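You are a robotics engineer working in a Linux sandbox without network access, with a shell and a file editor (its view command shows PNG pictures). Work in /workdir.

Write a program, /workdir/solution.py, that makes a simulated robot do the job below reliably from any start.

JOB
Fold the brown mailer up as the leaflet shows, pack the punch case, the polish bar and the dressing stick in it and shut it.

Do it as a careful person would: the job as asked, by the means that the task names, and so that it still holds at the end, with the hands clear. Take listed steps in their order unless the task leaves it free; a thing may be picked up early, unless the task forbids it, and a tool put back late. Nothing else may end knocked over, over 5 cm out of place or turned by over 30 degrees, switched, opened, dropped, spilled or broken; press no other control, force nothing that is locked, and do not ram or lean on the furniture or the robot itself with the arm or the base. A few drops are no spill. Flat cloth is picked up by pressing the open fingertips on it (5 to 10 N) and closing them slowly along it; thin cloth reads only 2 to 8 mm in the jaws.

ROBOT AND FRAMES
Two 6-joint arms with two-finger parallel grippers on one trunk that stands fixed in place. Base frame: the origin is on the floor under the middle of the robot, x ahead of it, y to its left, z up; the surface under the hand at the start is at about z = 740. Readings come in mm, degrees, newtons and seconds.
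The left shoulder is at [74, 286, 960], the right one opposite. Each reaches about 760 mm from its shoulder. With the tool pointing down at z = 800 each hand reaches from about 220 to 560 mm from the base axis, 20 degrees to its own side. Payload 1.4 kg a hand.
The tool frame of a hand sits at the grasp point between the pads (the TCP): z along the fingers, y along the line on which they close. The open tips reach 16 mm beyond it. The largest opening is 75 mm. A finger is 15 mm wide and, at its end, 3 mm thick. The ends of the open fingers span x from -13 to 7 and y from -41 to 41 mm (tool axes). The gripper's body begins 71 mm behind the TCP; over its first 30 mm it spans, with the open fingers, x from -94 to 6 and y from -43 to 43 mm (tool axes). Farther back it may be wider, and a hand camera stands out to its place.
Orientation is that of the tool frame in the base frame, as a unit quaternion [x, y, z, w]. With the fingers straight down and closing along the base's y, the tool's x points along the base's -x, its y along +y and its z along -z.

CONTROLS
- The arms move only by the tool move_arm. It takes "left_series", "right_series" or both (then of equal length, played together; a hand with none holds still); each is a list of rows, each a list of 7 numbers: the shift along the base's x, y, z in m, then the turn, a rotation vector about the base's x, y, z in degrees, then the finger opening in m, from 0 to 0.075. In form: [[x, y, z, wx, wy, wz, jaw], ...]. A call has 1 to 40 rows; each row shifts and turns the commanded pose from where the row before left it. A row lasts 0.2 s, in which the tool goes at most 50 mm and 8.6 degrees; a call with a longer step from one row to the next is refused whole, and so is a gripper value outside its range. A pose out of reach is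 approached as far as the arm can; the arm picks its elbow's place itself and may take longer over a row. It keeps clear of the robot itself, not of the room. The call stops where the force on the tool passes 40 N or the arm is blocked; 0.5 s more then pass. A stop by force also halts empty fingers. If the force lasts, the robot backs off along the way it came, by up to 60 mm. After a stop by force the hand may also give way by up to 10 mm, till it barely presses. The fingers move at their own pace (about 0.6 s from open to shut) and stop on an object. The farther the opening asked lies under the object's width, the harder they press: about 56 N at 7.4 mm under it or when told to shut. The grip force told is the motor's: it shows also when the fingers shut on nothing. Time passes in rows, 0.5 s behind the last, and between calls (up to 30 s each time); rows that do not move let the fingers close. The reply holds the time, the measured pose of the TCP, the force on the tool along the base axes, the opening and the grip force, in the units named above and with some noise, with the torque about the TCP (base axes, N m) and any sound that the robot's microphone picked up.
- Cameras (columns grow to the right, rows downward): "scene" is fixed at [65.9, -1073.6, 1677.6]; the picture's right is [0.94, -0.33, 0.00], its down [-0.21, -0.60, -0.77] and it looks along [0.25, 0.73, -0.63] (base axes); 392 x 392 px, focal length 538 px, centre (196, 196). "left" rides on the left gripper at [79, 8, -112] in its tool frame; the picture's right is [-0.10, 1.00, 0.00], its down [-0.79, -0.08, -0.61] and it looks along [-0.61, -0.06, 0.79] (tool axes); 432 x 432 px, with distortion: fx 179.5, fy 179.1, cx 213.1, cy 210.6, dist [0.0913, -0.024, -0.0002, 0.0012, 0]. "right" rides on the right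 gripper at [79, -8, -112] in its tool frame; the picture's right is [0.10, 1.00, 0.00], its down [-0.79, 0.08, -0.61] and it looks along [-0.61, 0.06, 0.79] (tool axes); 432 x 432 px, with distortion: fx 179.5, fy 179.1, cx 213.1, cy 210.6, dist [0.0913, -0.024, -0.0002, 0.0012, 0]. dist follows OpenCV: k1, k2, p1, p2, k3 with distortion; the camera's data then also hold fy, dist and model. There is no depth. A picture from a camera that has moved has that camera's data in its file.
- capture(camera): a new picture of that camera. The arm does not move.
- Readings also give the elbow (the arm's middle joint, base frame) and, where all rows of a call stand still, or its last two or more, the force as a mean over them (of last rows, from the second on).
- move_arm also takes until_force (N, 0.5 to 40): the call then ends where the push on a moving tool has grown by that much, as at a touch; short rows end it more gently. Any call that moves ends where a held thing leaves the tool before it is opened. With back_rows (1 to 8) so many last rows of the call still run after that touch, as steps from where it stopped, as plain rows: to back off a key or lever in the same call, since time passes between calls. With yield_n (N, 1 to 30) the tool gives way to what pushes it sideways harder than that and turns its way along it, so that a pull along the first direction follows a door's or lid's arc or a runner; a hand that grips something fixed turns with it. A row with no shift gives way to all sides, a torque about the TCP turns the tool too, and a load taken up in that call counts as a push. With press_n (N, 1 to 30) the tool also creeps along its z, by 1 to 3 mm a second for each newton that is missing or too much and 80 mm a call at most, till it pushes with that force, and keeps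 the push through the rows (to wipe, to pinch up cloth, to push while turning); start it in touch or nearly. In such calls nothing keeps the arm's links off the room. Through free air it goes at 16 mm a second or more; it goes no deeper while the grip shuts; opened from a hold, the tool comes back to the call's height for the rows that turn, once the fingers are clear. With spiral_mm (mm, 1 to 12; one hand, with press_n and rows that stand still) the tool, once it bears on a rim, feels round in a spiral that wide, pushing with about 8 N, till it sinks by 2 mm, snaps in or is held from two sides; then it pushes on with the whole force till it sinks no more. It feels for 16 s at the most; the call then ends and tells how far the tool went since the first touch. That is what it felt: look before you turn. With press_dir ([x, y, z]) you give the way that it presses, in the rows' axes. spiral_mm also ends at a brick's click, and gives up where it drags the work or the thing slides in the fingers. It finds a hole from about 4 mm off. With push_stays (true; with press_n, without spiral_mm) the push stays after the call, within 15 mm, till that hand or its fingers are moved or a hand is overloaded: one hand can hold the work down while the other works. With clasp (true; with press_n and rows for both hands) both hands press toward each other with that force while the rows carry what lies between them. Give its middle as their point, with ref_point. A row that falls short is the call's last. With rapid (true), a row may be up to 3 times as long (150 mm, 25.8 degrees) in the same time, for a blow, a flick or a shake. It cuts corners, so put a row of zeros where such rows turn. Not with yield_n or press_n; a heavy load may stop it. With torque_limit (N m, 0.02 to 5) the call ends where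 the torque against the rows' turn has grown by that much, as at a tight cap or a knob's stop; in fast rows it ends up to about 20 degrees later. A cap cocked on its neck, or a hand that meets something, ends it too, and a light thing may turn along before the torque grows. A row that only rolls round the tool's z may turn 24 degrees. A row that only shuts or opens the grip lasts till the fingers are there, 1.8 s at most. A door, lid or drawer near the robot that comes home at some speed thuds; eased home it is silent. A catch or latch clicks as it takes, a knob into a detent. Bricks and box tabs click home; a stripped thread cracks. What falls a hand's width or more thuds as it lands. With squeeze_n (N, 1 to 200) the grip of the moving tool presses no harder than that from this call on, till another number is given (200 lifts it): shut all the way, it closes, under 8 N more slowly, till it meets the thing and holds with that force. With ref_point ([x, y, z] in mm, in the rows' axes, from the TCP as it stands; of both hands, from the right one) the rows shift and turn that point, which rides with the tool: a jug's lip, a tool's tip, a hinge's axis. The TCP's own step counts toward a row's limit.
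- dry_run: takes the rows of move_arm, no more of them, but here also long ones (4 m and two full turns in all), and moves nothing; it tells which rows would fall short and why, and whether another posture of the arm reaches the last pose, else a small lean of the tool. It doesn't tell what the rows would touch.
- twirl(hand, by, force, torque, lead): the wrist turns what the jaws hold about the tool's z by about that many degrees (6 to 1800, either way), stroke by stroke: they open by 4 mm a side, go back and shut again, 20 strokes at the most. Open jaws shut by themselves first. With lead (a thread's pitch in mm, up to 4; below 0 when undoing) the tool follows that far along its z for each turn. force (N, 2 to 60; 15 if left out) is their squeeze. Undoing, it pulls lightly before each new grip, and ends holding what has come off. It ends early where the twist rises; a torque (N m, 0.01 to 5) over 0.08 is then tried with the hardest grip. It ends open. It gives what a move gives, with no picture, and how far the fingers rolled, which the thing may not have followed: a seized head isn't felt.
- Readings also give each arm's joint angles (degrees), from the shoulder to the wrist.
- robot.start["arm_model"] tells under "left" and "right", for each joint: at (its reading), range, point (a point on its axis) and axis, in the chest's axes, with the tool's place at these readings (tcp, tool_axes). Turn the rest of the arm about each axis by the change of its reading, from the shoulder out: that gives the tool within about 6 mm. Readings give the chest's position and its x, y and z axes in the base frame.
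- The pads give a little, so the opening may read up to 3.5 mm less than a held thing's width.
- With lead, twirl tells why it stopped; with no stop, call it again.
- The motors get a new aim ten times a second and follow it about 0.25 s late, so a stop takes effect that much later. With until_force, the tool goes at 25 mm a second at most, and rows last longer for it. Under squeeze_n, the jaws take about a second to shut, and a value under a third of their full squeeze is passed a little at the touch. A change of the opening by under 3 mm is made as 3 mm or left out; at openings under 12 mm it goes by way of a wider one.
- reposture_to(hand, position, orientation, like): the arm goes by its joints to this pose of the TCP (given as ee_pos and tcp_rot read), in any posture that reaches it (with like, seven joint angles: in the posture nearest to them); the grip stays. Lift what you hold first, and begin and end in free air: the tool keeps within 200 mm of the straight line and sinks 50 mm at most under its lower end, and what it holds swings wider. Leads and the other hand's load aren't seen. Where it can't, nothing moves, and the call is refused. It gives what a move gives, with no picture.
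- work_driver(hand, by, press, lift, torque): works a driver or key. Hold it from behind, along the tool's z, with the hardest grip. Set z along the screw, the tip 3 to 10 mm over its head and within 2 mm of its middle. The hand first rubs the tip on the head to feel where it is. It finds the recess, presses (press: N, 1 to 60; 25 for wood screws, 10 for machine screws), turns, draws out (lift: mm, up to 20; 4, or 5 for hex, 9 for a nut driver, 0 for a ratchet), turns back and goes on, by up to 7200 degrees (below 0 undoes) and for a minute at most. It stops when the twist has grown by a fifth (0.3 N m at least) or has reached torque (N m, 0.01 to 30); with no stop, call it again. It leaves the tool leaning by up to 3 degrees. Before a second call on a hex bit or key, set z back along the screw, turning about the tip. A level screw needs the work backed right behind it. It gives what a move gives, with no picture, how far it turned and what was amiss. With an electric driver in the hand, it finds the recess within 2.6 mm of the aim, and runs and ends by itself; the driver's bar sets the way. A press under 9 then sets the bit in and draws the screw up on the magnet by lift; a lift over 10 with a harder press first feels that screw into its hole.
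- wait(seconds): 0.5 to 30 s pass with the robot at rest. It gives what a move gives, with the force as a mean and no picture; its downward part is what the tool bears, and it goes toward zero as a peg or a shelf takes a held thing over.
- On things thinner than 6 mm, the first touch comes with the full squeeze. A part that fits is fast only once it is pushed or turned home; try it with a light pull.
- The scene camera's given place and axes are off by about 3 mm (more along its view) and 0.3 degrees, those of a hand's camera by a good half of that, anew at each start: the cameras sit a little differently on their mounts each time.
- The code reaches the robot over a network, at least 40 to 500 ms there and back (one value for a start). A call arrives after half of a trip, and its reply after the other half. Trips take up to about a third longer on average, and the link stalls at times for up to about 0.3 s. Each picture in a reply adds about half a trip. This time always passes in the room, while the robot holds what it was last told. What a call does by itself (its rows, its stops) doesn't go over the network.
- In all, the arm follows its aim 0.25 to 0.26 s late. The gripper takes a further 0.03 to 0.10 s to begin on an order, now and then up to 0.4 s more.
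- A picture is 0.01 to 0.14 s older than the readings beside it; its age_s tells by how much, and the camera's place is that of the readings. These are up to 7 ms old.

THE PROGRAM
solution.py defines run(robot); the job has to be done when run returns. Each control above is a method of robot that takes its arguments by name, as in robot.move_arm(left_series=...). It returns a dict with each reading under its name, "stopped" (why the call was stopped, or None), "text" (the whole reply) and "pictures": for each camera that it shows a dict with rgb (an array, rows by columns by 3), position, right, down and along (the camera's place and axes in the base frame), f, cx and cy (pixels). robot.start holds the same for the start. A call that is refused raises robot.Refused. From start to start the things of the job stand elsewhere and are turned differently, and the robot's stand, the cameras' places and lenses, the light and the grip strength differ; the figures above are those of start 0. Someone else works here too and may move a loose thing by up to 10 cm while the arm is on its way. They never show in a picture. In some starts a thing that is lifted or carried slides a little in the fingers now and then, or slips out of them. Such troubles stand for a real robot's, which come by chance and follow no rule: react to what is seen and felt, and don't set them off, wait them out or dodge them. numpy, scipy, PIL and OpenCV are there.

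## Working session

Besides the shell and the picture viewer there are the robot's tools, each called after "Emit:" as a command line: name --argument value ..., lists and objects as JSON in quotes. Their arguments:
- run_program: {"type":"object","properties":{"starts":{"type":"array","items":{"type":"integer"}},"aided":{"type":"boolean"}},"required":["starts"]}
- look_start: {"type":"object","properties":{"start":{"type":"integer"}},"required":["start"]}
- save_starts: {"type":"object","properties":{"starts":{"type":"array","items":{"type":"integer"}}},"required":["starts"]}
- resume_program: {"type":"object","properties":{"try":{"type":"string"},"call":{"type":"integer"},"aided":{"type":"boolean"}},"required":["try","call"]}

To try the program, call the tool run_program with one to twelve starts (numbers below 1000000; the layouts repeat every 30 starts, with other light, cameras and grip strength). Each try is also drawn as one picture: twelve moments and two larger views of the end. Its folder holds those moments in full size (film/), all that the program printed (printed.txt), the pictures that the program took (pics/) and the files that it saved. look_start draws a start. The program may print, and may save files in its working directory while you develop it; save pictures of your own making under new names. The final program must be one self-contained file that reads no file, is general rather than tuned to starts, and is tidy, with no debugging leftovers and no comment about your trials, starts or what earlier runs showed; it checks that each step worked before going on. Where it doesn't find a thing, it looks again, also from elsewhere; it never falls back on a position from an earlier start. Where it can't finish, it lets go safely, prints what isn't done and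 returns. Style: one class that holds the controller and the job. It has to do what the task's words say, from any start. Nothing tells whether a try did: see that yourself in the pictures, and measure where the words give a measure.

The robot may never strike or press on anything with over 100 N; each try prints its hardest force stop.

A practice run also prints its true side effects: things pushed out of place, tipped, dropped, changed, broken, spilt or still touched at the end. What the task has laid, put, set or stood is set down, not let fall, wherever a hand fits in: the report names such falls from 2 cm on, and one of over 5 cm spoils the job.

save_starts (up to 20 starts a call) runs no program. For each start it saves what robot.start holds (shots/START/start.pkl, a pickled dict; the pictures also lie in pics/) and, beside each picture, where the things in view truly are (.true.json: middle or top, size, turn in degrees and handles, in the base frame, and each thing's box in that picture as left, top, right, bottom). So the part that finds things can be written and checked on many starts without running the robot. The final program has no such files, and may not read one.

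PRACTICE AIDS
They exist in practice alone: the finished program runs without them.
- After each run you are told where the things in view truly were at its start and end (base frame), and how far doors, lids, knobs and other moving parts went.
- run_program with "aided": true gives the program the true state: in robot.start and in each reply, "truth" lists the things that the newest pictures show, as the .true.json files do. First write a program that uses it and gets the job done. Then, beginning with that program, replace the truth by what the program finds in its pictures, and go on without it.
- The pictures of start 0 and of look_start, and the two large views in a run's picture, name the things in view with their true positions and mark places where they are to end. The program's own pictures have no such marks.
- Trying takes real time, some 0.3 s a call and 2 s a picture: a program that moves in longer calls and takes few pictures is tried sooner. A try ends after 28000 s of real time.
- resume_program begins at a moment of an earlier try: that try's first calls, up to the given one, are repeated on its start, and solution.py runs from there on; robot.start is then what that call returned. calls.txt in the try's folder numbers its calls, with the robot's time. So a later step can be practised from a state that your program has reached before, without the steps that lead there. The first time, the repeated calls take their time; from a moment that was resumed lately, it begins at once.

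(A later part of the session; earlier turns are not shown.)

```bash
cd /workdir && cat src/e_fold.py
```

```text
    # ---------------------------------------------------------------------------- holds on the card

    def at(self, point, turn=EYE, jaw=None, spot=TIP, force=ZERO, moment=ZERO):
        """Like hand_pose, in the mailer frame."""
        frame, origin = mailer_frame(self.place)
        return hand_pose(origin + frame @ point, frame @ turn, jaw, spot, frame @ force, frame @ moment)

    def tip(self, side):
        """Where a hand's fingertips are in the mailer frame."""
        (frame, origin), pose = mailer_frame(self.place), self.pose(side)
        return (pose.tcp + pose.axes @ TIP - origin) @ frame

    def on_panel(self, name, angles, point, depth=HALF):
        """Where a point of the flat blank is at these crease angles, and its panel's axes (mailer frame)."""
        turn, shift = panel_frames(ZERO, {**self.angles, **angles})[name]
        return turn @ (*point, depth) + shift - TABLE * UP, turn

    def face_grip(self, side, name, angles, point, azimuth, jaw=None, force=ZERO, through=None, moment=ZERO):
        """The jaws on both faces of a panel, the hand lying in its plane toward azimuth."""
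        tip, turn = self.on_panel(name, angles, point)
        z, y = -rz(azimuth)[:, 0], -side * UP
        lever = ZERO if through is None else through - tip
        axes = turn @ np.column_stack([np.cross(y, z), y, z])
        return self.at(tip, axes @ DOWN, jaw, TIP, force, moment + np.cross(lever, force) / 1000)

    def poke(self, name, angles, point, turn, force=0.0, down=0.0):
        """The shut fingertips against a panel's outer face, pushing to fold it."""
        tip, axes = self.on_panel(name, angles, point, 0)
        inward, tool = axes[:, 2], turn @ DOWN
        tip = tip - inward * (8 * abs(tool[:, 0] @ inward) + 3 * abs(tool[:, 1] @ inward))
        return self.at(tip, turn, 0, TIP, force * (inward - down * UP))

    def hold_down(self, side, point, turn, force, way=UP, spot=CORNER):
        """Sets the shut fingertips down along way and keeps them pressing.  Returns the way back."""
        def above(distance, press=0):
            return self.at(point + distance * way, turn, 0, spot, -press * UP)

        clear = min(115, 190 - 1.7 * point[2])
        self.travel(side, above(clear))
        self.move(side, above(8), speed=20)
        self.settle(side)
        self.move(side, above(0), above(0, force), speed=4, hold=1)
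        return above(0), above(clear)

    def hold_bottom(self, side, force):
        """Holds the mailer by its bottom, reaching in under the standing lid."""
        turn = ry(-23) @ rx(-4 * side)
        return self.hold_down(side, np.array([-12, 37 * side, 2]), turn, force, turn[:, 2])

    def pinch(self, side, hinge, azimuth, length, top, tilt=0, inset=3):
        """Tips up a flat panel between one fingertip on its crease and one at its edge.

        Only friction holds the first fingertip, so it presses hard and the hand draws toward the crease.
        Returns the pose as a function of height, lean and opening, and whether the panel came along.
        """
        inward, shut = rz(azimuth)[:, 0], length - inset - 1.5
        point, wide = np.array([*hinge, 0]) - inset * inward, min(75, shut + 8)

        def pose(height, lean, jaw=None, span=wide, press=0, draw=0, lift=0):
            back = tilt + max(0, tilt) * max(0, lean - 10) / 25
            turn = rz(azimuth) @ ry(lean) @ rx(side * back) @ rz(90 * side)
            spot = ({1: 7, 0: -1, -1: -9}[np.sign(tilt)], -side * span / 2, 16)
            return self.at(point + height * UP, turn, jaw, spot, draw * inward - press * UP,
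                           np.cross(turn[:, 1] * side * span, lift * UP) / 1000)

        def pinching(lean):
            return pose(0, lean, shut - 17, shut, np.interp(lean, (15, 45), (22, 15)),
                        np.interp(lean, (15, 35), (4.5, 0)), np.interp(lean, (0, 7), (0, 2.5)))

        self.move(side, pose(30, -2.2, wide))
        self.move(side, pose(8, -2.2), speed=15)
        self.settle(side)
        self.move(side, pose(0, -2.2), pose(0, -2.2, None, wide, 22), speed=4, hold=1)
        self.move(side, *map(pinching, [-2.2] * 4 + [*sweep(-2.2, 1, 0.5), 2, 4, 7]), rows=1, squeeze=12)
        self.move(side, *map(pinching, sweep(7, top, 5)))
        return pose, self.reading[HAND[side] + "_gripper_force"] > 4

    # ------------------------------------------------------------------------------------- folding

    def slide_to(self, goal):
        """Slides the flat blank to a place with a fingertip on each side wall."""
        start, press = self.place.copy(), 7

        def pose(side, place, height=2, down=0.0, pull=ZERO):
            near = min(start[0] - side * 210 * sin(start[2]), goal[0] - side * 210 * sin(goal[2]))
            frame, origin = mailer_frame(place)
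            return hand_pose(origin + frame @ (np.clip(270 - near, -15, 45), 210 * side, height),
                             rx(-8 * side) @ rz(-45 * side), 0, TIP, pull - down * UP)

        def both(*stages, **options):
            self.move(1, *[pose(1, *stage) for stage in stages],
                      other=[pose(-1, *stage) for stage in stages], **options)

        def lag(side):
            here = self.pose(side)
            return (pose(side, goal).tcp + pose(side, goal).axes @ TIP - here.tcp - here.axes @ TIP) * (1, 1, 0)

        self.travel(1, pose(1, start, 110), other=[pose(-1, start, 110)])
        both((start, 14))
        both((start,), (start, 2, press), rows=3)
        pulls = {side: 0.55 * press * unit(lag(side)) * min(1, norm(lag(side)) / 6) for side in SIDES}
        ways = [0, *sweep(0, 1, 10 / max(norm(lag(side)) for side in SIDES))]
        for _ in range(4):
            paths = {side: [pose(side, start + way * (goal - start), 2, press, pulls[side]) for way in ways]
                     for side in SIDES}
            self.move(1, *paths[1], other=paths[-1], rows=1, hold=2)
            if max(norm(lag(side)) for side in SIDES) < 3:
                break
            pulls, ways = {side: pulls[side] + 0.13 * lag(side) for side in SIDES}, [1]
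        both((goal, 2, press / 2), (goal,), (goal, 14), rows=2)
        both((goal, 110))
        self.place = np.array(goal, float)

    def carry_to(self, goal):
        """Takes the blank to a place by its standing front wall."""
        side = self.lead

        def pose(wall, jaw=None, out=0):
            return self.face_grip(-side, "front", {"front": wall}, (-104 - out, 40 * side), 180, jaw)

        self.travel(side, pose(self.angles["front"], 50, 75))
        self.move(side, pose(self.angles["front"]), speed=20)
        self.grip(side, 0, hold=4)
        if self.opening(side) > 1:
            self.place = np.array(goal, float)
            self.move(side, pose(88), speed=12, hold=1)
            self.angles["front"] = 84
        self.grip(side, 30, hold=2)
        self.move(side, pose(88, None, 75))

    def crease_front(self):
        """Tips the front wall up far enough for a fingertip to get behind its edge."""
        side = self.lead
        self.travel(side, self.at((-97, 68 * side, 110), rz(90 * side), 75))
        pose, _ = self.pinch(side, (-59, 68 * side), 0, 72.5, 38)
        self.move(side, pose(3, 38, 75), hold=2, squeeze=200)
        self.move(side, pose(15, 27), pose(26, 5), pose(100, 0))
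        self.angles["front"] = 13

    def raise_front(self):
        """Hooks the front wall up and presses it far over, so that it springs back to upright."""
        side, start, top = self.lead, self.angles["front"], 156

        def pose(angle, radius, depth=0.0, jaw=28.0, inward=0.0, onward=0.0, down=0.0, clear=0.0):
            out, over = -ry(angle)[:, 0], ry(angle)[:, 2]
            point = np.array([-59, 68 * side, HALF]) + radius * out - (HALF + clear) * over
            return self.at(point, rz(90 * side), jaw, (-1, side * jaw / 2, 16 - depth),
                           onward * over - inward * out - down * UP)

        def hook(angle, radius=72.5, share=1.0, clear=0.0):
            return pose(angle, radius, np.interp(angle, (60, 85), (9, 14)), np.interp(angle, (60, 85), (75, 28)),
                        share * np.interp(angle, (40, 80), (4, 0)), share * wall_moment(angle) / 0.0725, 0, clear)

        start = min(start, 80)
        before = hook(start, 80, 0, 8 * sin(start))
        self.travel(side, lifted(before, 90), other=[self.at((20, -110 * side, 130), rx(25 * side), 0)])
        self.move(side, lifted(before, 12))
        release = self.hold_down(-side, np.array([28, 5 * side, 2]), rx(38 * side), 20)
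        self.settle(side)
        self.move(side, before, speed=5)
        self.move(side, pose(start, 72.5, 9, before.jaw, 4 * (start < 60)), speed=4, hold=1)
        self.move(side, *[hook(angle) for angle in sweep(start, 85, 5)])
        self.move(side, *[pose(angle, 59, onward=wall_moment(angle) / 0.059) for angle in sweep(85, 135, 6)])
        self.move(side, pose(137, 59, onward=1, down=7), rows=3)
        self.move(-side, *release)
        self.move(side, pose(146, 59, onward=1, down=13), pose(top, 59, onward=1, down=21), rows=4, hold=2)
        self.move(side, *[pose(angle, 59, down=(angle - 83) / 10) for angle in (top, 148, 140, 132, 125)])
        self.move(side, *[pose(angle, 59) for angle in (110, 95, 85)], pose(85, 130), speed=30)
        self.angles.update({"front": 83, ("front ear", 1): -8, ("front ear", -1): -8})

    def raise_back(self):
        """One hand tips the back wall up, the other takes it by an ear and turns it far over."""
        side, top = self.lead, 153
        start = self.angles["back"] if self.angles["back"] > 40 else 58
        ear = ("back ear", -side)

        def hold(angle, jaw=None, out=0, moment=0.0, down=0.0):
            bend = np.interp(angle, (58, 80, 105, 135, 145, 155), (5, 0, 0, -9, -19, -42))
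            couple = moment / 0.118
            through = np.array([59 * (down - couple) / (down + couple + 1e-9), -95 * side, 0])
            return self.face_grip(-side, ear, {"back": angle, ear: bend}, (112 + 0.44 * out, -side * (131 + 0.9 * out)),
                                  -63 * side, jaw, -(couple + down) * UP, through)

        def turning(angle):
            binding = np.interp(angle, (137, 143, 155), (0, 0.25, 0.5))
            return hold(angle, None, 0, wall_moment(angle) + binding, np.interp(angle, (135, 145), (2, 5)))

        pinched = None
        if self.angles["back"] <= 40:
            self.travel(side, self.at((-20, 117 * side, 140), EYE, 75), self.at((90, 117 * side, 90), rz(-90 * side)))
            pinched, held = self.pinch(side, (59, 117 * side), 180, 69.5, start + 1, -3, 6)
            if not held:
                self.move(side, pinched(3, start, 75), hold=2, squeeze=200)
                self.move(side, pinched(30, 0), pinched(100, 0))
                return
            self.angles["back"] = start
        self.travel(-side, hold(start, 36, 32))
        self.move(-side, hold(start), speed=20)
        self.grip(-side, 0)
        held = self.opening(-side) > 1
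        if pinched:
            self.move(side, pinched(3, start, 75), other=[turning(start)], hold=2)
            self.move(side, pinched(25, start - 5), self.at((20, 215 * side, 130), rx(-25 * side) @ rz(-90 * side), 0))
        if held:
            self.move(-side, *map(turning, [*sweep(start, 135, 5), *sweep(135, top, 1.5)]), hold=2)
            self.move(-side, *[hold(angle, down=np.interp(angle, (85, 148), (0, 4)))
                               for angle in (top, *sweep(top, 86, 10))], hold=1)
            self.angles["back"] = 83
        self.grip(-side, 36, hold=2)
        self.move(-side, hold(86 if held else start, None, 32))

    def fold_ears(self, side):
        """Pushes the ears of one side far in, so that they come to rest square to their walls."""
        release = self.hold_bottom(-side, 15)
        for wall in ("back", "front"):
            if self.angles[wall + " ear", side] < EAR_IN:
                self.fold_ear(side, wall)
        self.travel(side, self.lookout(side))
        self.move(-side, *release)

    def fold_ear(self, side, wall):
        name, end, top = (wall + " ear", side), 1 if wall == "back" else -1, 153
        start, standing = self.angles[name] - 40, min(self.angles[wall], 84)
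        stages, *leans = np.array(EAR_LEANS[wall]).T

        def pose(angle, height, force=0.0):
            back, out, yaw = (np.interp(angle, stages, lean) for lean in leans)
            return self.poke(name, {wall: standing, name: angle}, (end * (59 + height), 142 * side),
                             ry(-back) @ rx(-side * out) @ rz(side * yaw), force, 0.6 * (angle > 55))

        def push(angle):
            return 0.032 * (0.4 * max(angle, 0) + 8) * (angle > -5)

        self.travel(side, drawn_back(pose(start, 24), 100))
        self.move(side, pose(start, 24), speed=20)
        self.move(side, *[pose(angle, np.interp(angle, (55, top), (24, 13)), push(angle))
                          for angle in [*sweep(start, 130, 6), *sweep(130, top, 4)]], hold=2)
        self.move(side, *[pose(angle, np.interp(angle, (95, top), (9, 13)), push(top) * (angle - 85) / (top - 85))
                          for angle in sweep(top, 95, 7.5)], pose(72, 10), drawn_back(pose(72, 10), 100))
        self.angles[name] = 85

    def ear_grip(self, side, wall, angle, jaw=None, down=0):
        end = 1 if wall == "back" else -1
        point = np.array([59 * end, 96 * side, HALF]) + ry(-end * (angle - 78)) @ (-25 * end, 0, 47)
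        turn = ry(-29 - end * (4 + 0.6 * (angle - 78)))
        return self.at(point, turn, jaw, TIP, -down * UP, np.array([0, -0.015 * end * down, 0]))

    def hold_upright(self, side, wall):
        """Takes a wall by its ear and stands it up, so that its ears fit into the side walls.  Returns the way back."""
        start, end = (87, 87) if self.locked else (self.angles[wall], 94)
        self.travel(side, drawn_back(self.ear_grip(side, wall, start, 40), 60))
        self.move(side, self.ear_grip(side, wall, start), speed=20)
        self.grip(side, 0, 12, 4)
        self.move(side, self.ear_grip(side, wall, end, None, 4), rows=6, hold=1)
        self.grip(side, 0, hold=1)
        self.angles[wall] = 86
        opened = self.aim[side]._replace(jaw=40)
        return *[opened] * 5, drawn_back(opened, 60)

    def on_side(self, side, outer, top, inner, radius):
        """A point on the face of the inner wall that lay on the table, and that face's inward normal."""
        angles = {("outer", side): outer, ("top", side): top, ("inner", side): inner}
        point, axes = self.on_panel(("inner", side), angles, (8, (178.2 + radius) * side), 0)
        return point, axes[:, 2]

    def inner_finger(self, side, point, tilt, jaw, force=ZERO, lean=33):
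        turn = rz(side * 15 * min(1, tilt / 30) * (lean - 10) / 23) @ ry(-lean) @ rx(-side * tilt)
        return self.at(point, turn, jaw, (4 * (lean > 12), -side * jaw / 2, 16), force)

    def astride(self, side, top, inner, radius):
        """One finger behind the standing outer wall, the other on the inner wall."""
        point, inward = self.on_side(side, 88, top, inner, radius)
        wide = 101 - side * point[1]
        high = np.clip(point[2] - 35, 0, np.sqrt(max(75 ** 2 - wide ** 2, 0)))
        push = 2 * (inward[2] - side * inward[1])
        return self.inner_finger(side, point, bearing(wide, high), np.hypot(wide, high), push * UP)

    def lift_side(self, side):
        """Gets the fingertips under a side wall's edge, raises it and opens the jaws over its top."""
        def pose(stage, radius, lean=33, clear=4, jaw=0):
            point, inward = self.on_side(side, *stage, radius)
            return self.inner_finger(side, point - clear * inward, 50, jaw, inward, lean)

        stages = [(3, 2, 18), (15, 5, 20), (30, 7, 22), (45, 8, 22), (65, 8, 22), (80, 8, 22)]
        self.move(side, self.inner_finger(side, (8, 262 * side, 7), 50, 0, lean=10), speed=20)
        self.move(side, self.inner_finger(side, (8, 238 * side, 6), 50, 0, lean=10), speed=8)
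        self.move(side, *map(pose, stages, np.linspace(55, 44, 6), np.linspace(10, 33, 6)), speed=12)
        self.angles.update({("outer", side): 88, ("top", side): 30, ("inner", side): 30})
        self.move(side, pose(stages[-1], 44, clear=2, jaw=75), hold=2)
        self.move(side, *[self.astride(side, *stage) for stage in ((30, 25, 44), (55, 28, 46), (75, 30, 48), (90, 35, 51))],
                  rows=3, squeeze=200)

    def push_side(self, side):
        """Raises a side wall that was rolled before and has sprung open."""
        def pose(outer):
            tilt = min(115 - outer, 72)
            point = self.on_panel(("outer", side), {("outer", side): outer}, (8, 153 * side), 0)[0]
            return self.inner_finger(side, point + 75 * rx(-side * tilt) @ (0, -side, 0), tilt, 75)

        start = self.angles["outer", side] - 14
        self.move(side, drawn_back(pose(start), 50))
        self.move(side, *map(pose, [start, *sweep(start, 88, 10)]), speed=12, squeeze=200)

    def roll_side(self, side):
        """Raises a side wall, rolls its inner half in over the ears and presses the tabs home."""
        sprung = self.angles["outer", side] > 30 and self.angles["top", side] + self.angles["inner", side] > 70
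        if self.angles["outer", side] + self.angles["top", side] + self.angles["inner", side] < 11:
            self.crease_side(side)
        self.travel(side, self.inner_finger(side, (8, 270 * side, 60 + 60 * sprung), 50, 75 * sprung, lean=10))
        release, clicks = self.hold_upright(-side, "back"), self.clicks
        (self.push_side if sprung else self.lift_side)(side)
        self.angles.update({("outer", side): 89, ("top", side): 82, ("inner", side): 98})
        closing = [(95, 48, 54), (95, 60, 56), (95, 72, 58), (92, 84, 58), (90, 90, 58)]
        self.move(side, *[self.astride(side, *stage) for stage in closing], rows=3)
        for jaw in (9.7, 9.2, 10.2):
            self.grip(side, 0)
            if self.opening(side) > 5:
                self.press_tabs(side, jaw)
            if self.clicks > clicks:
                self.clicked.append(side)
                self.grip(side, 30, hold=2)
                break
        else:
            opening = [(90, 90, 58), (60, 100, 50), (55, 70, 46), (45, 50, 44)]
            self.move(side, *[self.astride(side, *stage) for stage in opening], rows=3, squeeze=200)
            self.grip(side, 75, hold=1)
            self.angles.update({("outer", side): 48, ("top", side): 48, ("inner", side): 59})
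        self.move(side, drawn_back(self.aim[side], 100), speed=20)
        self.move(-side, *release)

    def crease_side(self, side):
        """Tips the inner half of a side wall up far enough for the fingertips to get under it."""
        self.travel(side, self.at((-42, 215 * side, 120), ry(-8), 75))
        for _ in range(3):
            pose, held = self.pinch(side, (-42, 178.2 * side), -90 * side, 71.1, 39, 8)
            self.move(side, pose(3, 38, 75), hold=2, squeeze=200)
            self.move(side, pose(16, 27), pose(50, 0))
            if held:
                self.angles["inner", side] = 13
                return
        raise RuntimeError("the side wall slips out of the pinch")

    def press_tabs(self, side, jaw):
        """With the jaws loosely astride the double wall, bears on its top with the palm."""
        def pose(height, palm=0):
            turn = ry(-34)
            moment = np.cross(turn @ DOWN @ (7, 0, -87), -palm * UP) / 1000
            return self.at((10, 95 * side, height), turn, None, TIP, -palm * UP, moment)

        self.move(side, pose(17)._replace(jaw=14), hold=2)
        self.move(side, pose(13, 3)._replace(jaw=jaw), rows=3, hold=1)
        for palm in (10, 16, 21, 25):
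            self.move(side, pose(max(7, self.tip(side)[2] - 4), palm), rows=3, hold=1)
            if self.reading[HAND[side] + "_force"][2] > 28:
                break
        self.move(side, pose(12, 2), rows=3)

    # ------------------------------------------------------------------------------------ shutting

    def tuck_grip(self, side, bend=0.0, jaw=None, out=0, moment=0.0):
        point = np.array([287 + out * cos(55), side * (62 + out * sin(55))])
        return self.face_grip(side, "tuck", {"tuck": bend}, point, 55 * side, jaw, moment=np.array([0, -moment, 0]))

    def take_tuck(self, side):
        bend = self.angles["tuck"]
        self.travel(side, self.tuck_grip(side, bend, 40, 70))
        self.move(side, self.tuck_grip(side, bend, None, 15))
        self.settle(side)
        self.move(side, self.tuck_grip(side, bend), speed=10)
        self.grip(side, 0, hold=4)
        if self.opening(side) < 1:
            raise RuntimeError("the tuck flap is not in the jaws")

    def leave_tuck(self, side):
        self.grip(side, 30, hold=2)
        self.move(side, self.tuck_grip(side, self.angles["tuck"], None, 70))

    def fold_wing(self, side):
        """Pushes a wing of the lid far in while the other hand holds the lid by its tuck flap."""
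        name, top = ("wing", side), 160
        start = self.angles[name] - 16

        def pose(angle, force=0.0):
            back = np.interp(angle, (-15, 30, 90, 162), (-8, 3, 18, 42))
            return self.poke(name, {name: angle}, (198, 137.3 * side), ry(-back) @ rx(-45 * side) @ rz(65 * side), force)

        def push(angle):
            return 0.05 * (0.4 * max(angle, 0) + 8) * (angle > -5)

        self.take_tuck(-side)
        self.travel(side, drawn_back(pose(start), 60))
        self.move(side, pose(start), speed=20)
        self.move(side, *[pose(angle, push(angle)) for angle in [*sweep(start, 130, 8), *sweep(130, top, 3)]], hold=2)
        self.move(side, *[pose(angle, push(top) * max(0, angle - 88) / (top - 88)) for angle in sweep(top, 75, 12.5)],
                  drawn_back(pose(75), 60))
        self.angles[name] = 95
        self.leave_tuck(-side)

    def hold_wall(self, side):
        """Holds the box by the top of a side wall, clear of the lid's way."""
        return self.hold_down(side, np.array([-10, 96 * side, 77]), rx(-45 * side), 12, unit(np.array([0, 0.6 * side, 1])), TIP)

    def bend_tuck(self):
        side = -1
        release = self.hold_wall(-side)
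        self.take_tuck(side)
        self.move(side, *[self.tuck_grip(side, bend, moment=0.22 * min(1, bend / 14))
                          for bend in sweep(self.angles["tuck"], 80, 9)], hold=1)
        self.move(side, *[self.tuck_grip(side, bend, moment=tuck_moment(bend)) for bend in (70, 55, 42)])
        self.angles["tuck"] = 41
        self.leave_tuck(side)
        self.move(-side, *release)

    def shut_lid(self):
        """Takes lid and tuck flap in the fork of the jaws, leads the flap in and presses the lid down."""
        side, on_lid, on_tuck = -1, 42, 48
        hinge = np.array([59, -25, HALF]) + 72.7 * ry(-self.angles["back"])[:, 0]

        def way(angle):
            return np.array([-sin(angle), 0, cos(angle)])

        def touches(lid, tuck):
            fold = hinge + 115 * way(lid)
            return (fold - on_lid * way(lid) + HALF * way(lid - 90),
                    fold + on_tuck * way(lid + tuck) + HALF * way(lid + tuck - 90))

        def by_tuck(lid, tuck, lean, clear=0):
            across = 1000 * tuck_moment(tuck) / on_tuck
            along = (1000 * lid_moment(lid) - across * (on_tuck + 115 * cos(tuck))) / (115 * sin(tuck))
            point = touches(lid, tuck)[1] + (clear + 0.1 * max(0, 20 - lid)) * way(lid + tuck - 90)
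            return self.at(point, ry(-lean) @ rx(max(0, 20 - 0.7 * lid)) @ rz(90), 75, (-1, 37.5, 16),
                           across * way(lid + tuck + 90) + along * way(lid + tuck))

        def by_both(lid, tuck, narrower):
            back, front = touches(lid, tuck)
            middle, span = (back + front) / 2, back - front
            out = unit(middle - hinge)
            force = np.cross(out, (0, 1, 0)) * 1000 * lid_moment(lid) / norm(middle - hinge) - 4 * out
            return self.at(middle, ry(-bearing(span[0], span[2])) @ rz(90), norm(span) - narrower, TIP, force)

        def by_lid(lid, lean, force, jaw=75, clear=0):
            return self.at(touches(lid, 90)[0] + clear * way(lid - 90), ry(-lean) @ rz(90), jaw,
                           (-1, -jaw / 2, 16), force * way(lid + 90))

        release = self.hold_wall(-side)
        self.travel(side, self.at((-20, -140, 260), ry(-20) @ rx(25) @ rz(50), 75), by_tuck(0, 40, 18, 30))
        self.move(side, by_tuck(0, 40, 18, 2), speed=10)
        self.move(side, by_tuck(7, 50, 15), by_tuck(14, 59, 10), by_tuck(26, 64, 2), by_tuck(33, 74, -4), rows=3)
        self.angles.update(lid=40, tuck=100)
        self.move(side, by_both(36, 85, 0), by_both(40, 100, 2), by_both(44, 114, 6), rows=3, hold=2, squeeze=10)
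        self.angles.update(lid=60, tuck=110)
        self.move(side, by_both(52, 114, 6), by_both(58, 114, 6), by_both(63, 114, 6), rows=3)
        self.move(side, by_lid(66, 20, 3, 58), by_lid(72, 4, 4, 60), rows=3, squeeze=200)
        self.angles.update(lid=90, tuck=90)
        self.move(side, by_lid(80, -2, 5, 60), by_lid(88, -6, 7, 60), by_lid(90, -6, 12, 60), rows=3, hold=2)
        self.move(side, by_lid(90, -6, 0, 60), by_lid(90, -6, 0, 60, 70), rows=3)
        self.move(-side, *release)
```

```bash
cd /workdir && cat src/b_pics.py
```

```text
# ------------------------------------------------------------------------------------ the pictures

# A picture with the camera's true place and axes (columns: right, down, along) and maps made from it.
View = namedtuple("View", "picture eye axes card table warmth slope")
# Edges of the mailer that a view should show: points, their image normals, panels, and which have no card behind.
Edges = namedtuple("Edges", "points normals panels open")


def tints(rgb):
    """Red over green, green over blue, and the brightness of each pixel."""
    red, green, blue = np.moveaxis(cv2.GaussianBlur(rgb.astype(np.float32), (0, 0), 0.6), 2, 0)
    total = red + green + blue + 20
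    return (red - green) / total, (green - blue) / total, total


def make_view(picture, eye, axes):
    rgb = picture["rgb"].astype(np.float32)
    warm, yellow, total = tints(rgb)
    card = (warm > 0.005) & (warm < 0.17) & (yellow > 0.04) & (yellow < 0.2) & (warm + 0.5 * yellow > 0.055)
    table = (warm < -0.02) & (yellow > -0.025) & (total > 140)
    light = np.log(cv2.GaussianBlur(rgb, (0, 0), 0.8) + 15)
    dx, dy = (cv2.Sobel(light, -1, *order, scale=1 / 8) for order in ((1, 0), (0, 1)))
    slope = np.dstack([(dx * dx).mean(2), (dx * dy).mean(2), (dy * dy).mean(2)])
    return View(picture, eye, axes, card.astype(np.float32), table.astype(np.float32),
                rgb @ np.float32([1, -0.5, -0.5]), slope)


def paint(view, name):
    """The pixels with the colour that tells a pack."""
    warm, yellow, _ = tints(view.picture["rgb"])
    return {"punch case": (warm > 0.2) & (yellow < 0.08), "polish bar": (yellow < -0.12) & (warm < -0.04),
            "dressing stick": (yellow > 0.15) & (yellow - warm > 0.13)}[name].astype(np.float32)


def project(view, points):
    """Pixels of points; those behind the camera or far to its side land outside the picture."""
    picture, local = view.picture, (points - view.eye) @ view.axes
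    x, y = np.moveaxis(local[..., :2] / np.maximum(local[..., 2:], 1), -1, 0)
    k1, k2, p1, p2, _ = picture.get("dist", np.zeros(5))
    r2 = np.minimum(x * x + y * y, 3.2)
    gain = 1 + k1 * r2 + k2 * r2 * r2 + 2 * np.clip(p1 * y + p2 * x, -0.1, 0.1)
    return np.stack([picture["f"] * (x * gain + p2 * r2) + picture["cx"],
                     picture.get("fy", picture["f"]) * (y * gain + p1 * r2) + picture["cy"]], -1)


def sample(image, pixels):
    """The image at an array (rows, columns, 2) of pixels; zero outside it."""
    return cv2.remap(image, np.clip(pixels, -9, 9999).astype(np.float32), None, cv2.INTER_LINEAR)


def visible_edges(view, frames):
    """The samples of the panels' rims that should show as an edge in this view."""
    points = np.vstack([RIMS[name][0] @ turn.T + shift for name, (turn, shift) in frames.items()])
    outward = np.vstack([RIMS[name][1] @ turn.T for name, (turn, _) in frames.items()])
    faces = np.array([turn[:, 2] for turn, _ in frames.values()])
    face, ray = faces[RIM_PANEL], points - view.eye
    along = np.cross(face, outward)
    across = unit(np.cross(ray, along))
    across *= np.sign((across * outward).sum(1))[:, None]
    gap = across * (2 * norm(ray) / view.picture["f"])[:, None]
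    inside, depth = first_hit(view.eye, points - gap, frames)
    outside, beyond = first_hit(view.eye, points + gap, frames)
    steps = (abs((faces[outside] * face).sum(1)) < 0.8) | ((beyond - np.minimum(depth, 9)) * norm(ray) > 20)
    points = points + HALF * face * np.sign((across * face).sum(1))[:, None]
    pixels = project(view, points)
    seen = (inside == RIM_PANEL) & (outside != RIM_PANEL) & ((outside < 0) | steps) & (beyond > 0.97)
    seen &= (pixels > 3).all(1) & (pixels < np.array(view.card.shape[::-1]) - 4).all(1)
    tangent, out = project(view, points + along) - pixels, project(view, points + across) - pixels
    normals = unit(tangent[:, ::-1] * (1, -1))
    normals *= np.sign((normals * out).sum(1))[:, None]
    seen &= norm(tangent) * norm(ray) / view.picture["f"] > 0.3
    return Edges(points[seen], normals[seen], RIM_PANEL[seen], outside[seen] < 0)


def profile(view, edges, offsets):
    """Pixels across each edge, and how steeply the picture changes there in that direction."""
    pixels = project(view, edges.points)[:, None] + offsets[:, None] * edges.normals[:, None]
    nx, ny = edges.normals.T
    weights = np.stack([nx * nx, 2 * nx * ny, ny * ny], 1)[:, None]
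    return pixels, np.sqrt(np.maximum((sample(view.slope, pixels) * weights).sum(2), 0))


def find_edges(view, edges, reach):
    """Where the picture has each edge, within reach pixels, and the weight that finding deserves."""
    offsets = np.arange(-reach - 4, reach + 4.1, 0.5)
    pixels, slope = profile(view, edges, offsets)
    card, table = (np.cumsum(sample(image, pixels), 1) for image in (view.card, view.table))
    at, rows = np.arange(8, len(offsets) - 8), np.arange(len(pixels))
    card_in, card_out = (card[:, at - 2] - card[:, at - 8]) / 6, (card[:, at + 7] - card[:, at + 1]) / 6
    table_out = (table[:, at + 7] - table[:, at + 1]) / 6
    farther = 0.2 * abs(offsets[at]) / reach

    # Card against the table: the middle of the change in colour.
    score = card_in * table_out * edges.open[:, None] - farther
    sharp, best = score.max(1) > 0.5, at[score.argmax(1)]
    run = sample(view.warmth, pixels)[rows[:, None], best[:, None] + np.arange(-8, 9)]
    first, last = run[:, :3].mean(1, keepdims=True), run[:, -3:].mean(1, keepdims=True)
    by_colour = offsets[best] - 4.25 + 0.5 * np.clip((run - last) / (first - last + 1e-3), -0.2, 1.2).sum(1)

    # Card against anything else: the steepest change.
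    peaks = (slope[:, at] >= slope[:, at - 1]) & (slope[:, at] >= slope[:, at + 1])
    score = np.minimum(slope[:, at] / 0.08, 1) * peaks * card_in * np.maximum(card_out, edges.open[:, None])
    score -= 2 * farther
    offset = np.where(sharp, by_colour, offsets[at[score.argmax(1)]])
    weight = np.where(sharp, 1.0, 0.4 * (score.max(1) > 0.25))
    return project(view, edges.points) + offset[:, None] * edges.normals, weight


def edge_system(view, place, angles, reach, sharp_only=False):
    """Normal equations that pull the model onto a view: for its place, its creases and the camera."""
    frames = panel_frames(place, angles)
    edges = visible_edges(view, frames)
    if not len(edges.points):
        return np.zeros((0, 9 + len(CREASES))), np.zeros(0), np.zeros(0)
    found, weight = find_edges(view, edges, reach)
    points, pixels = edges.points, project(view, edges.points)
    pull = np.stack([((project(view, points + d) - pixels) * edges.normals).sum(1) for d in EYE], 1)

    def about(origin):
        return np.radians(np.cross(points - origin, pull))

    columns = [pull[:, :2], about(frames["base"][1])[:, 2]]
    for i, name in enumerate(CREASES):
        turn, shift = frames[name]
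        columns.append(about(turn @ PANELS[name].hinge + shift) @ turn @ PANELS[name].axis * MOVED_BY[edges.panels, i])
    rows = np.column_stack(columns + [-pull, -about(view.eye)])
    used = weight > (0.9 if sharp_only else 0)
    return rows[used], ((found - pixels) * edges.normals).sum(1)[used], weight[used]


def robust_step(rows, misses, weight, scale, doubt, strayed):
    """Least squares that outliers do not sway, held by doubt to where it was before it strayed."""
    step = np.zeros(rows.shape[1])
    for width in scale * np.array([4, 2, 1, 1, 1]):
        trust = (weight / 0.7) ** 2 / (1 + ((misses - rows @ step) / width) ** 2) ** 2
        information = rows.T @ (rows * trust[:, None]) + np.diag(doubt ** -2.0)
        step = np.linalg.solve(information, rows.T @ (trust * misses) - strayed / doubt ** 2)
    return step, information


def fit_camera(view, place):
    """The view with its camera moved to where it saw the flat blank from, and how well that is known."""
    doubt, strayed = np.array([30.0] * 3 + [8.0] * 3), np.zeros(6)
    for reach in (16, 12, 8, 5, 3, 3):
        rows, misses, weight = edge_system(view, place, FLAT, reach, True)
        step, information = robust_step(rows[:, -6:], misses, weight, max(1, reach / 4), doubt, strayed)
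        view = view._replace(eye=view.eye + step[:3], axes=rot(step[3:]) @ view.axes)
        strayed += step
    return view, information, np.sum(abs(misses) < 1)


def fit_mailer(views, place, angles, doubts, reaches=(10, 6, 4, 3)):
    """The place and crease angles near those given that fit the views best."""
    size = 3 + len(CREASES)
    doubt = np.r_[10, 10, 3, [doubts[name] for name in CREASES], np.tile([0.8] * 3 + [0.15] * 3, len(views))]
    strayed = np.zeros(len(doubt))
    for reach in reaches:
        systems = [edge_system(view, place, angles, reach) for view in views]
        rows = np.hstack([np.vstack([system[0][:, :size] for system in systems]),
                          block_diag(*[system[0][:, size:] for system in systems])])
        misses, weight = (np.concatenate([system[i] for system in systems]) for i in (1, 2))
        step = robust_step(rows, misses, weight, max(1, reach / 4), doubt, strayed)[0]
        strayed += step
        place, angles = place + step[:3], {name: angles[name] + turn for name, turn in zip(CREASES, step[3:])}
        views = [view._replace(eye=view.eye + moved[:3], axes=rot(moved[3:]) @ view.axes)
                 for view, moved in zip(views, step[size:].reshape(-1, 6))]
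    return place, angles


def search_place(views, place, angles, reach, swing):
    """The place within reach and swing where the outline best parts card from table, and its score."""
    frames, probes = panel_frames(place, angles), []
    turn, origin = frames["base"]
    for view in views:
        if reach > 100:
            points = np.vstack([RIMS[name][0] + depth * RIMS[name][1] for name in PANELS for depth in (-18, 18)])
            points = points[::3] @ turn.T + origin
        else:
            edges = visible_edges(view, frames)
            rim, ray = edges.points[edges.open][::2], edges.points[edges.open][::2] - view.eye
            out = edges.normals[edges.open][::2] @ view.axes[:, :2].T * norm(ray)[:, None] / view.picture["f"]
            points = np.vstack([rim + depth * out for depth in (-9, -3, 3, 9)])
        if len(points):
            sign = np.where(first_hit(view.eye, points, frames)[0] >= 0, 1.0, -1.0)
            probes.append((view, view.card - view.table, (points - origin) @ turn, sign))
    best, step = (0.0, tuple(place)), reach / 7
    for count in (7, 3, 3):
        x0, y0, yaw0 = best[1]
        grid = np.arange(-count, count + 1)
        shifts = np.array([(x0 + step * i, y0 + step * j, TABLE) for i in grid for j in grid])
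        for yaw in yaw0 + grid * step * swing / reach:
            scores = sum(sample(image, project(view, shifts[:, None] + points @ rz(yaw).T)) @ sign
                         for view, image, points, sign in probes) + np.zeros(len(shifts))
            best = max(best, (scores.max(), (*shifts[scores.argmax(), :2], yaw)))
        step /= 3
    return np.array(best[1]), best[0] / max(1, sum(len(probe[3]) for probe in probes))


def fit_arms(sightings, errors, place):
    """The arms' errors and the blank's place that explain best from where the cameras saw the blank.

    A sighting holds the shot, its view as fit_camera moved it, how well that is known, and the place
    that the blank was taken to have.  Also returns how far off each sighting stays, in standard errors.
    """
    size, whitening = len(ARM_ERROR), []
    for shot, view, information, _ in sightings:
        points, axes = arm_chain(shot.side, shot.q)[:2]
        play = 0.1 * np.hstack([np.radians(np.cross(axes, view.eye - points)), axes])
        scatter = np.linalg.inv(information) + play.T @ play + np.diag([0.3] * 3 + [0.03] * 3) ** 2
        whitening.append(np.linalg.inv(np.linalg.cholesky(scatter)))

    def unpack(values):
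        return {1: values[:size], -1: values[size:2 * size]}, values[2 * size:]

    def misses(values):
        errors, place = unpack(values)
        for (shot, view, _, taken), white in zip(sightings, whitening):
            eye, axes = true_camera(shot, errors[shot.side])
            turn = rz(taken[2] - place[2])
            eye = turn @ (eye - mailer_frame(place)[1]) + mailer_frame(taken)[1]
            yield white @ np.r_[eye - view.eye, rot_vector(turn @ axes @ view.axes.T)]

    values = np.r_[errors[1], errors[-1], place]
    for width in (100, 20, 6):
        trust = [1 / np.hypot(1, (norm(miss) / width) ** 2) for miss in misses(values)]
        values = least_squares(lambda v: np.r_[np.ravel([t * miss for t, miss in zip(trust, misses(v))]),
                                               v[:2 * size] / np.tile(ARM_ERROR, 2)], values, max_nfev=2).x
    return *unpack(values), norm(np.array(list(misses(values))))


def on_map(outlines, margin=0):
    """The cells of the floor map within margin of these polygons."""
    mask = np.zeros(CELLS.shape[:2], np.uint8)
    for outline in outlines:
        corners = [np.round((outline[:, 1::-1] - CELLS[0, 0, 1::-1]) / CELL).astype(np.int32)]
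        cv2.polylines(cv2.fillPoly(mask, corners, 1), corners, True, 1, 1 + int(2 * margin / CELL))
    return mask > 0


def footprint(place, names=tuple(PANELS)):
    """The outlines of flat panels on the table."""
    return [PANELS[name].outline @ rz(place[2])[:2, :2].T + place[:2] for name in names]


def pack_outline(name, place):
    corners = np.array([(1, 1), (-1, 1), (-1, -1), (1, -1)]) * PACKS[name][:2] / 2
    return corners @ rz(place[2])[:2, :2].T + place[:2]


def map_floor(views, place):
    """Where the table top is free of all but the flat blank and the packs."""
    bare = sum(sample(view.table, project(view, CELLS)) > 0.6 for view in views) >= 2
    bare = cv2.morphologyEx(np.uint8(bare), cv2.MORPH_OPEN, np.ones((3, 3))) > 0
    floor = np.uint8(bare | on_map(footprint(place)))
    floor = cv2.morphologyEx(floor, cv2.MORPH_CLOSE, cv2.getStructuringElement(cv2.MORPH_ELLIPSE, (19, 19)))
    floor[:np.argmax(bare.sum(1) * CELL > 200)] = 0
    return floor > 0


def find_pack(view, name, floor):
    """How well the view shows a pack lying on the floor map, and its x, y and turn."""
    height, (rim, normals) = PACKS[name][2], rim_samples(pack_outline(name, ZERO), 8)
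    colour = paint(view, name)
    ground = np.maximum(view.table, cv2.morphologyEx(view.card * (1 - colour), cv2.MORPH_OPEN, np.ones((7, 7))))
    marked = sample(colour, project(view, CELLS + height * UP)) * floor
    count, _, sizes, middles = cv2.connectedComponentsWithStats(cv2.dilate(np.uint8(marked > 0.5), None, iterations=3))

    def scores(centres, yaw, depths):
        points, out = centres[:, None] + (rim * (1, 1, 0)) @ rz(yaw).T, normals @ rz(yaw).T
        points[..., 2] += height * (((view.eye - points) * out).sum(2) < 0)
        return sum(sample(ground, project(view, points + depth * out))
                   - sample(ground, project(view, points - depth * out)) for depth in depths).mean(1) / len(depths)

    found = [(0.0, (0, 0, 0))]
    for blob in 1 + np.argsort(-sizes[1:, cv2.CC_STAT_AREA])[:3]:
        best = (-1, (*(CELLS[0, 0, :2] + CELL * middles[blob, ::-1]), 0))
        for step, steps, turns, depths in ((6, 7, range(0, 180, 6), (8,)), (2, 3, range(-6, 7, 2), (2, 5)),
                                           (0.7, 2, (-1.4, -0.7, 0, 0.7, 1.4), (1, 2.5, 4))):
            x0, y0, yaw0 = best[1]
            grid = step * np.arange(-steps, steps + 1)
            centres = np.array([(x0 + dx, y0 + dy, TABLE) for dx in grid for dy in grid])
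            trials = {yaw0 + turn: scores(centres, yaw0 + turn, depths) for turn in turns}
            best = max((score.max(), (*centres[score.argmax(), :2], yaw)) for yaw, score in trials.items())
        x, y, yaw = best[1]
        top = np.mgrid[-0.48:0.48:21j, -0.45:0.45:7j, 1:2].T[0] * PACKS[name] @ rz(yaw).T + (x, y, TABLE)
        if sample(colour, project(view, top)).mean() > 0.1:
            found.append((scores(np.array([(x, y, TABLE)]), yaw, (5,))[0], best[1]))
    return max(found)
```

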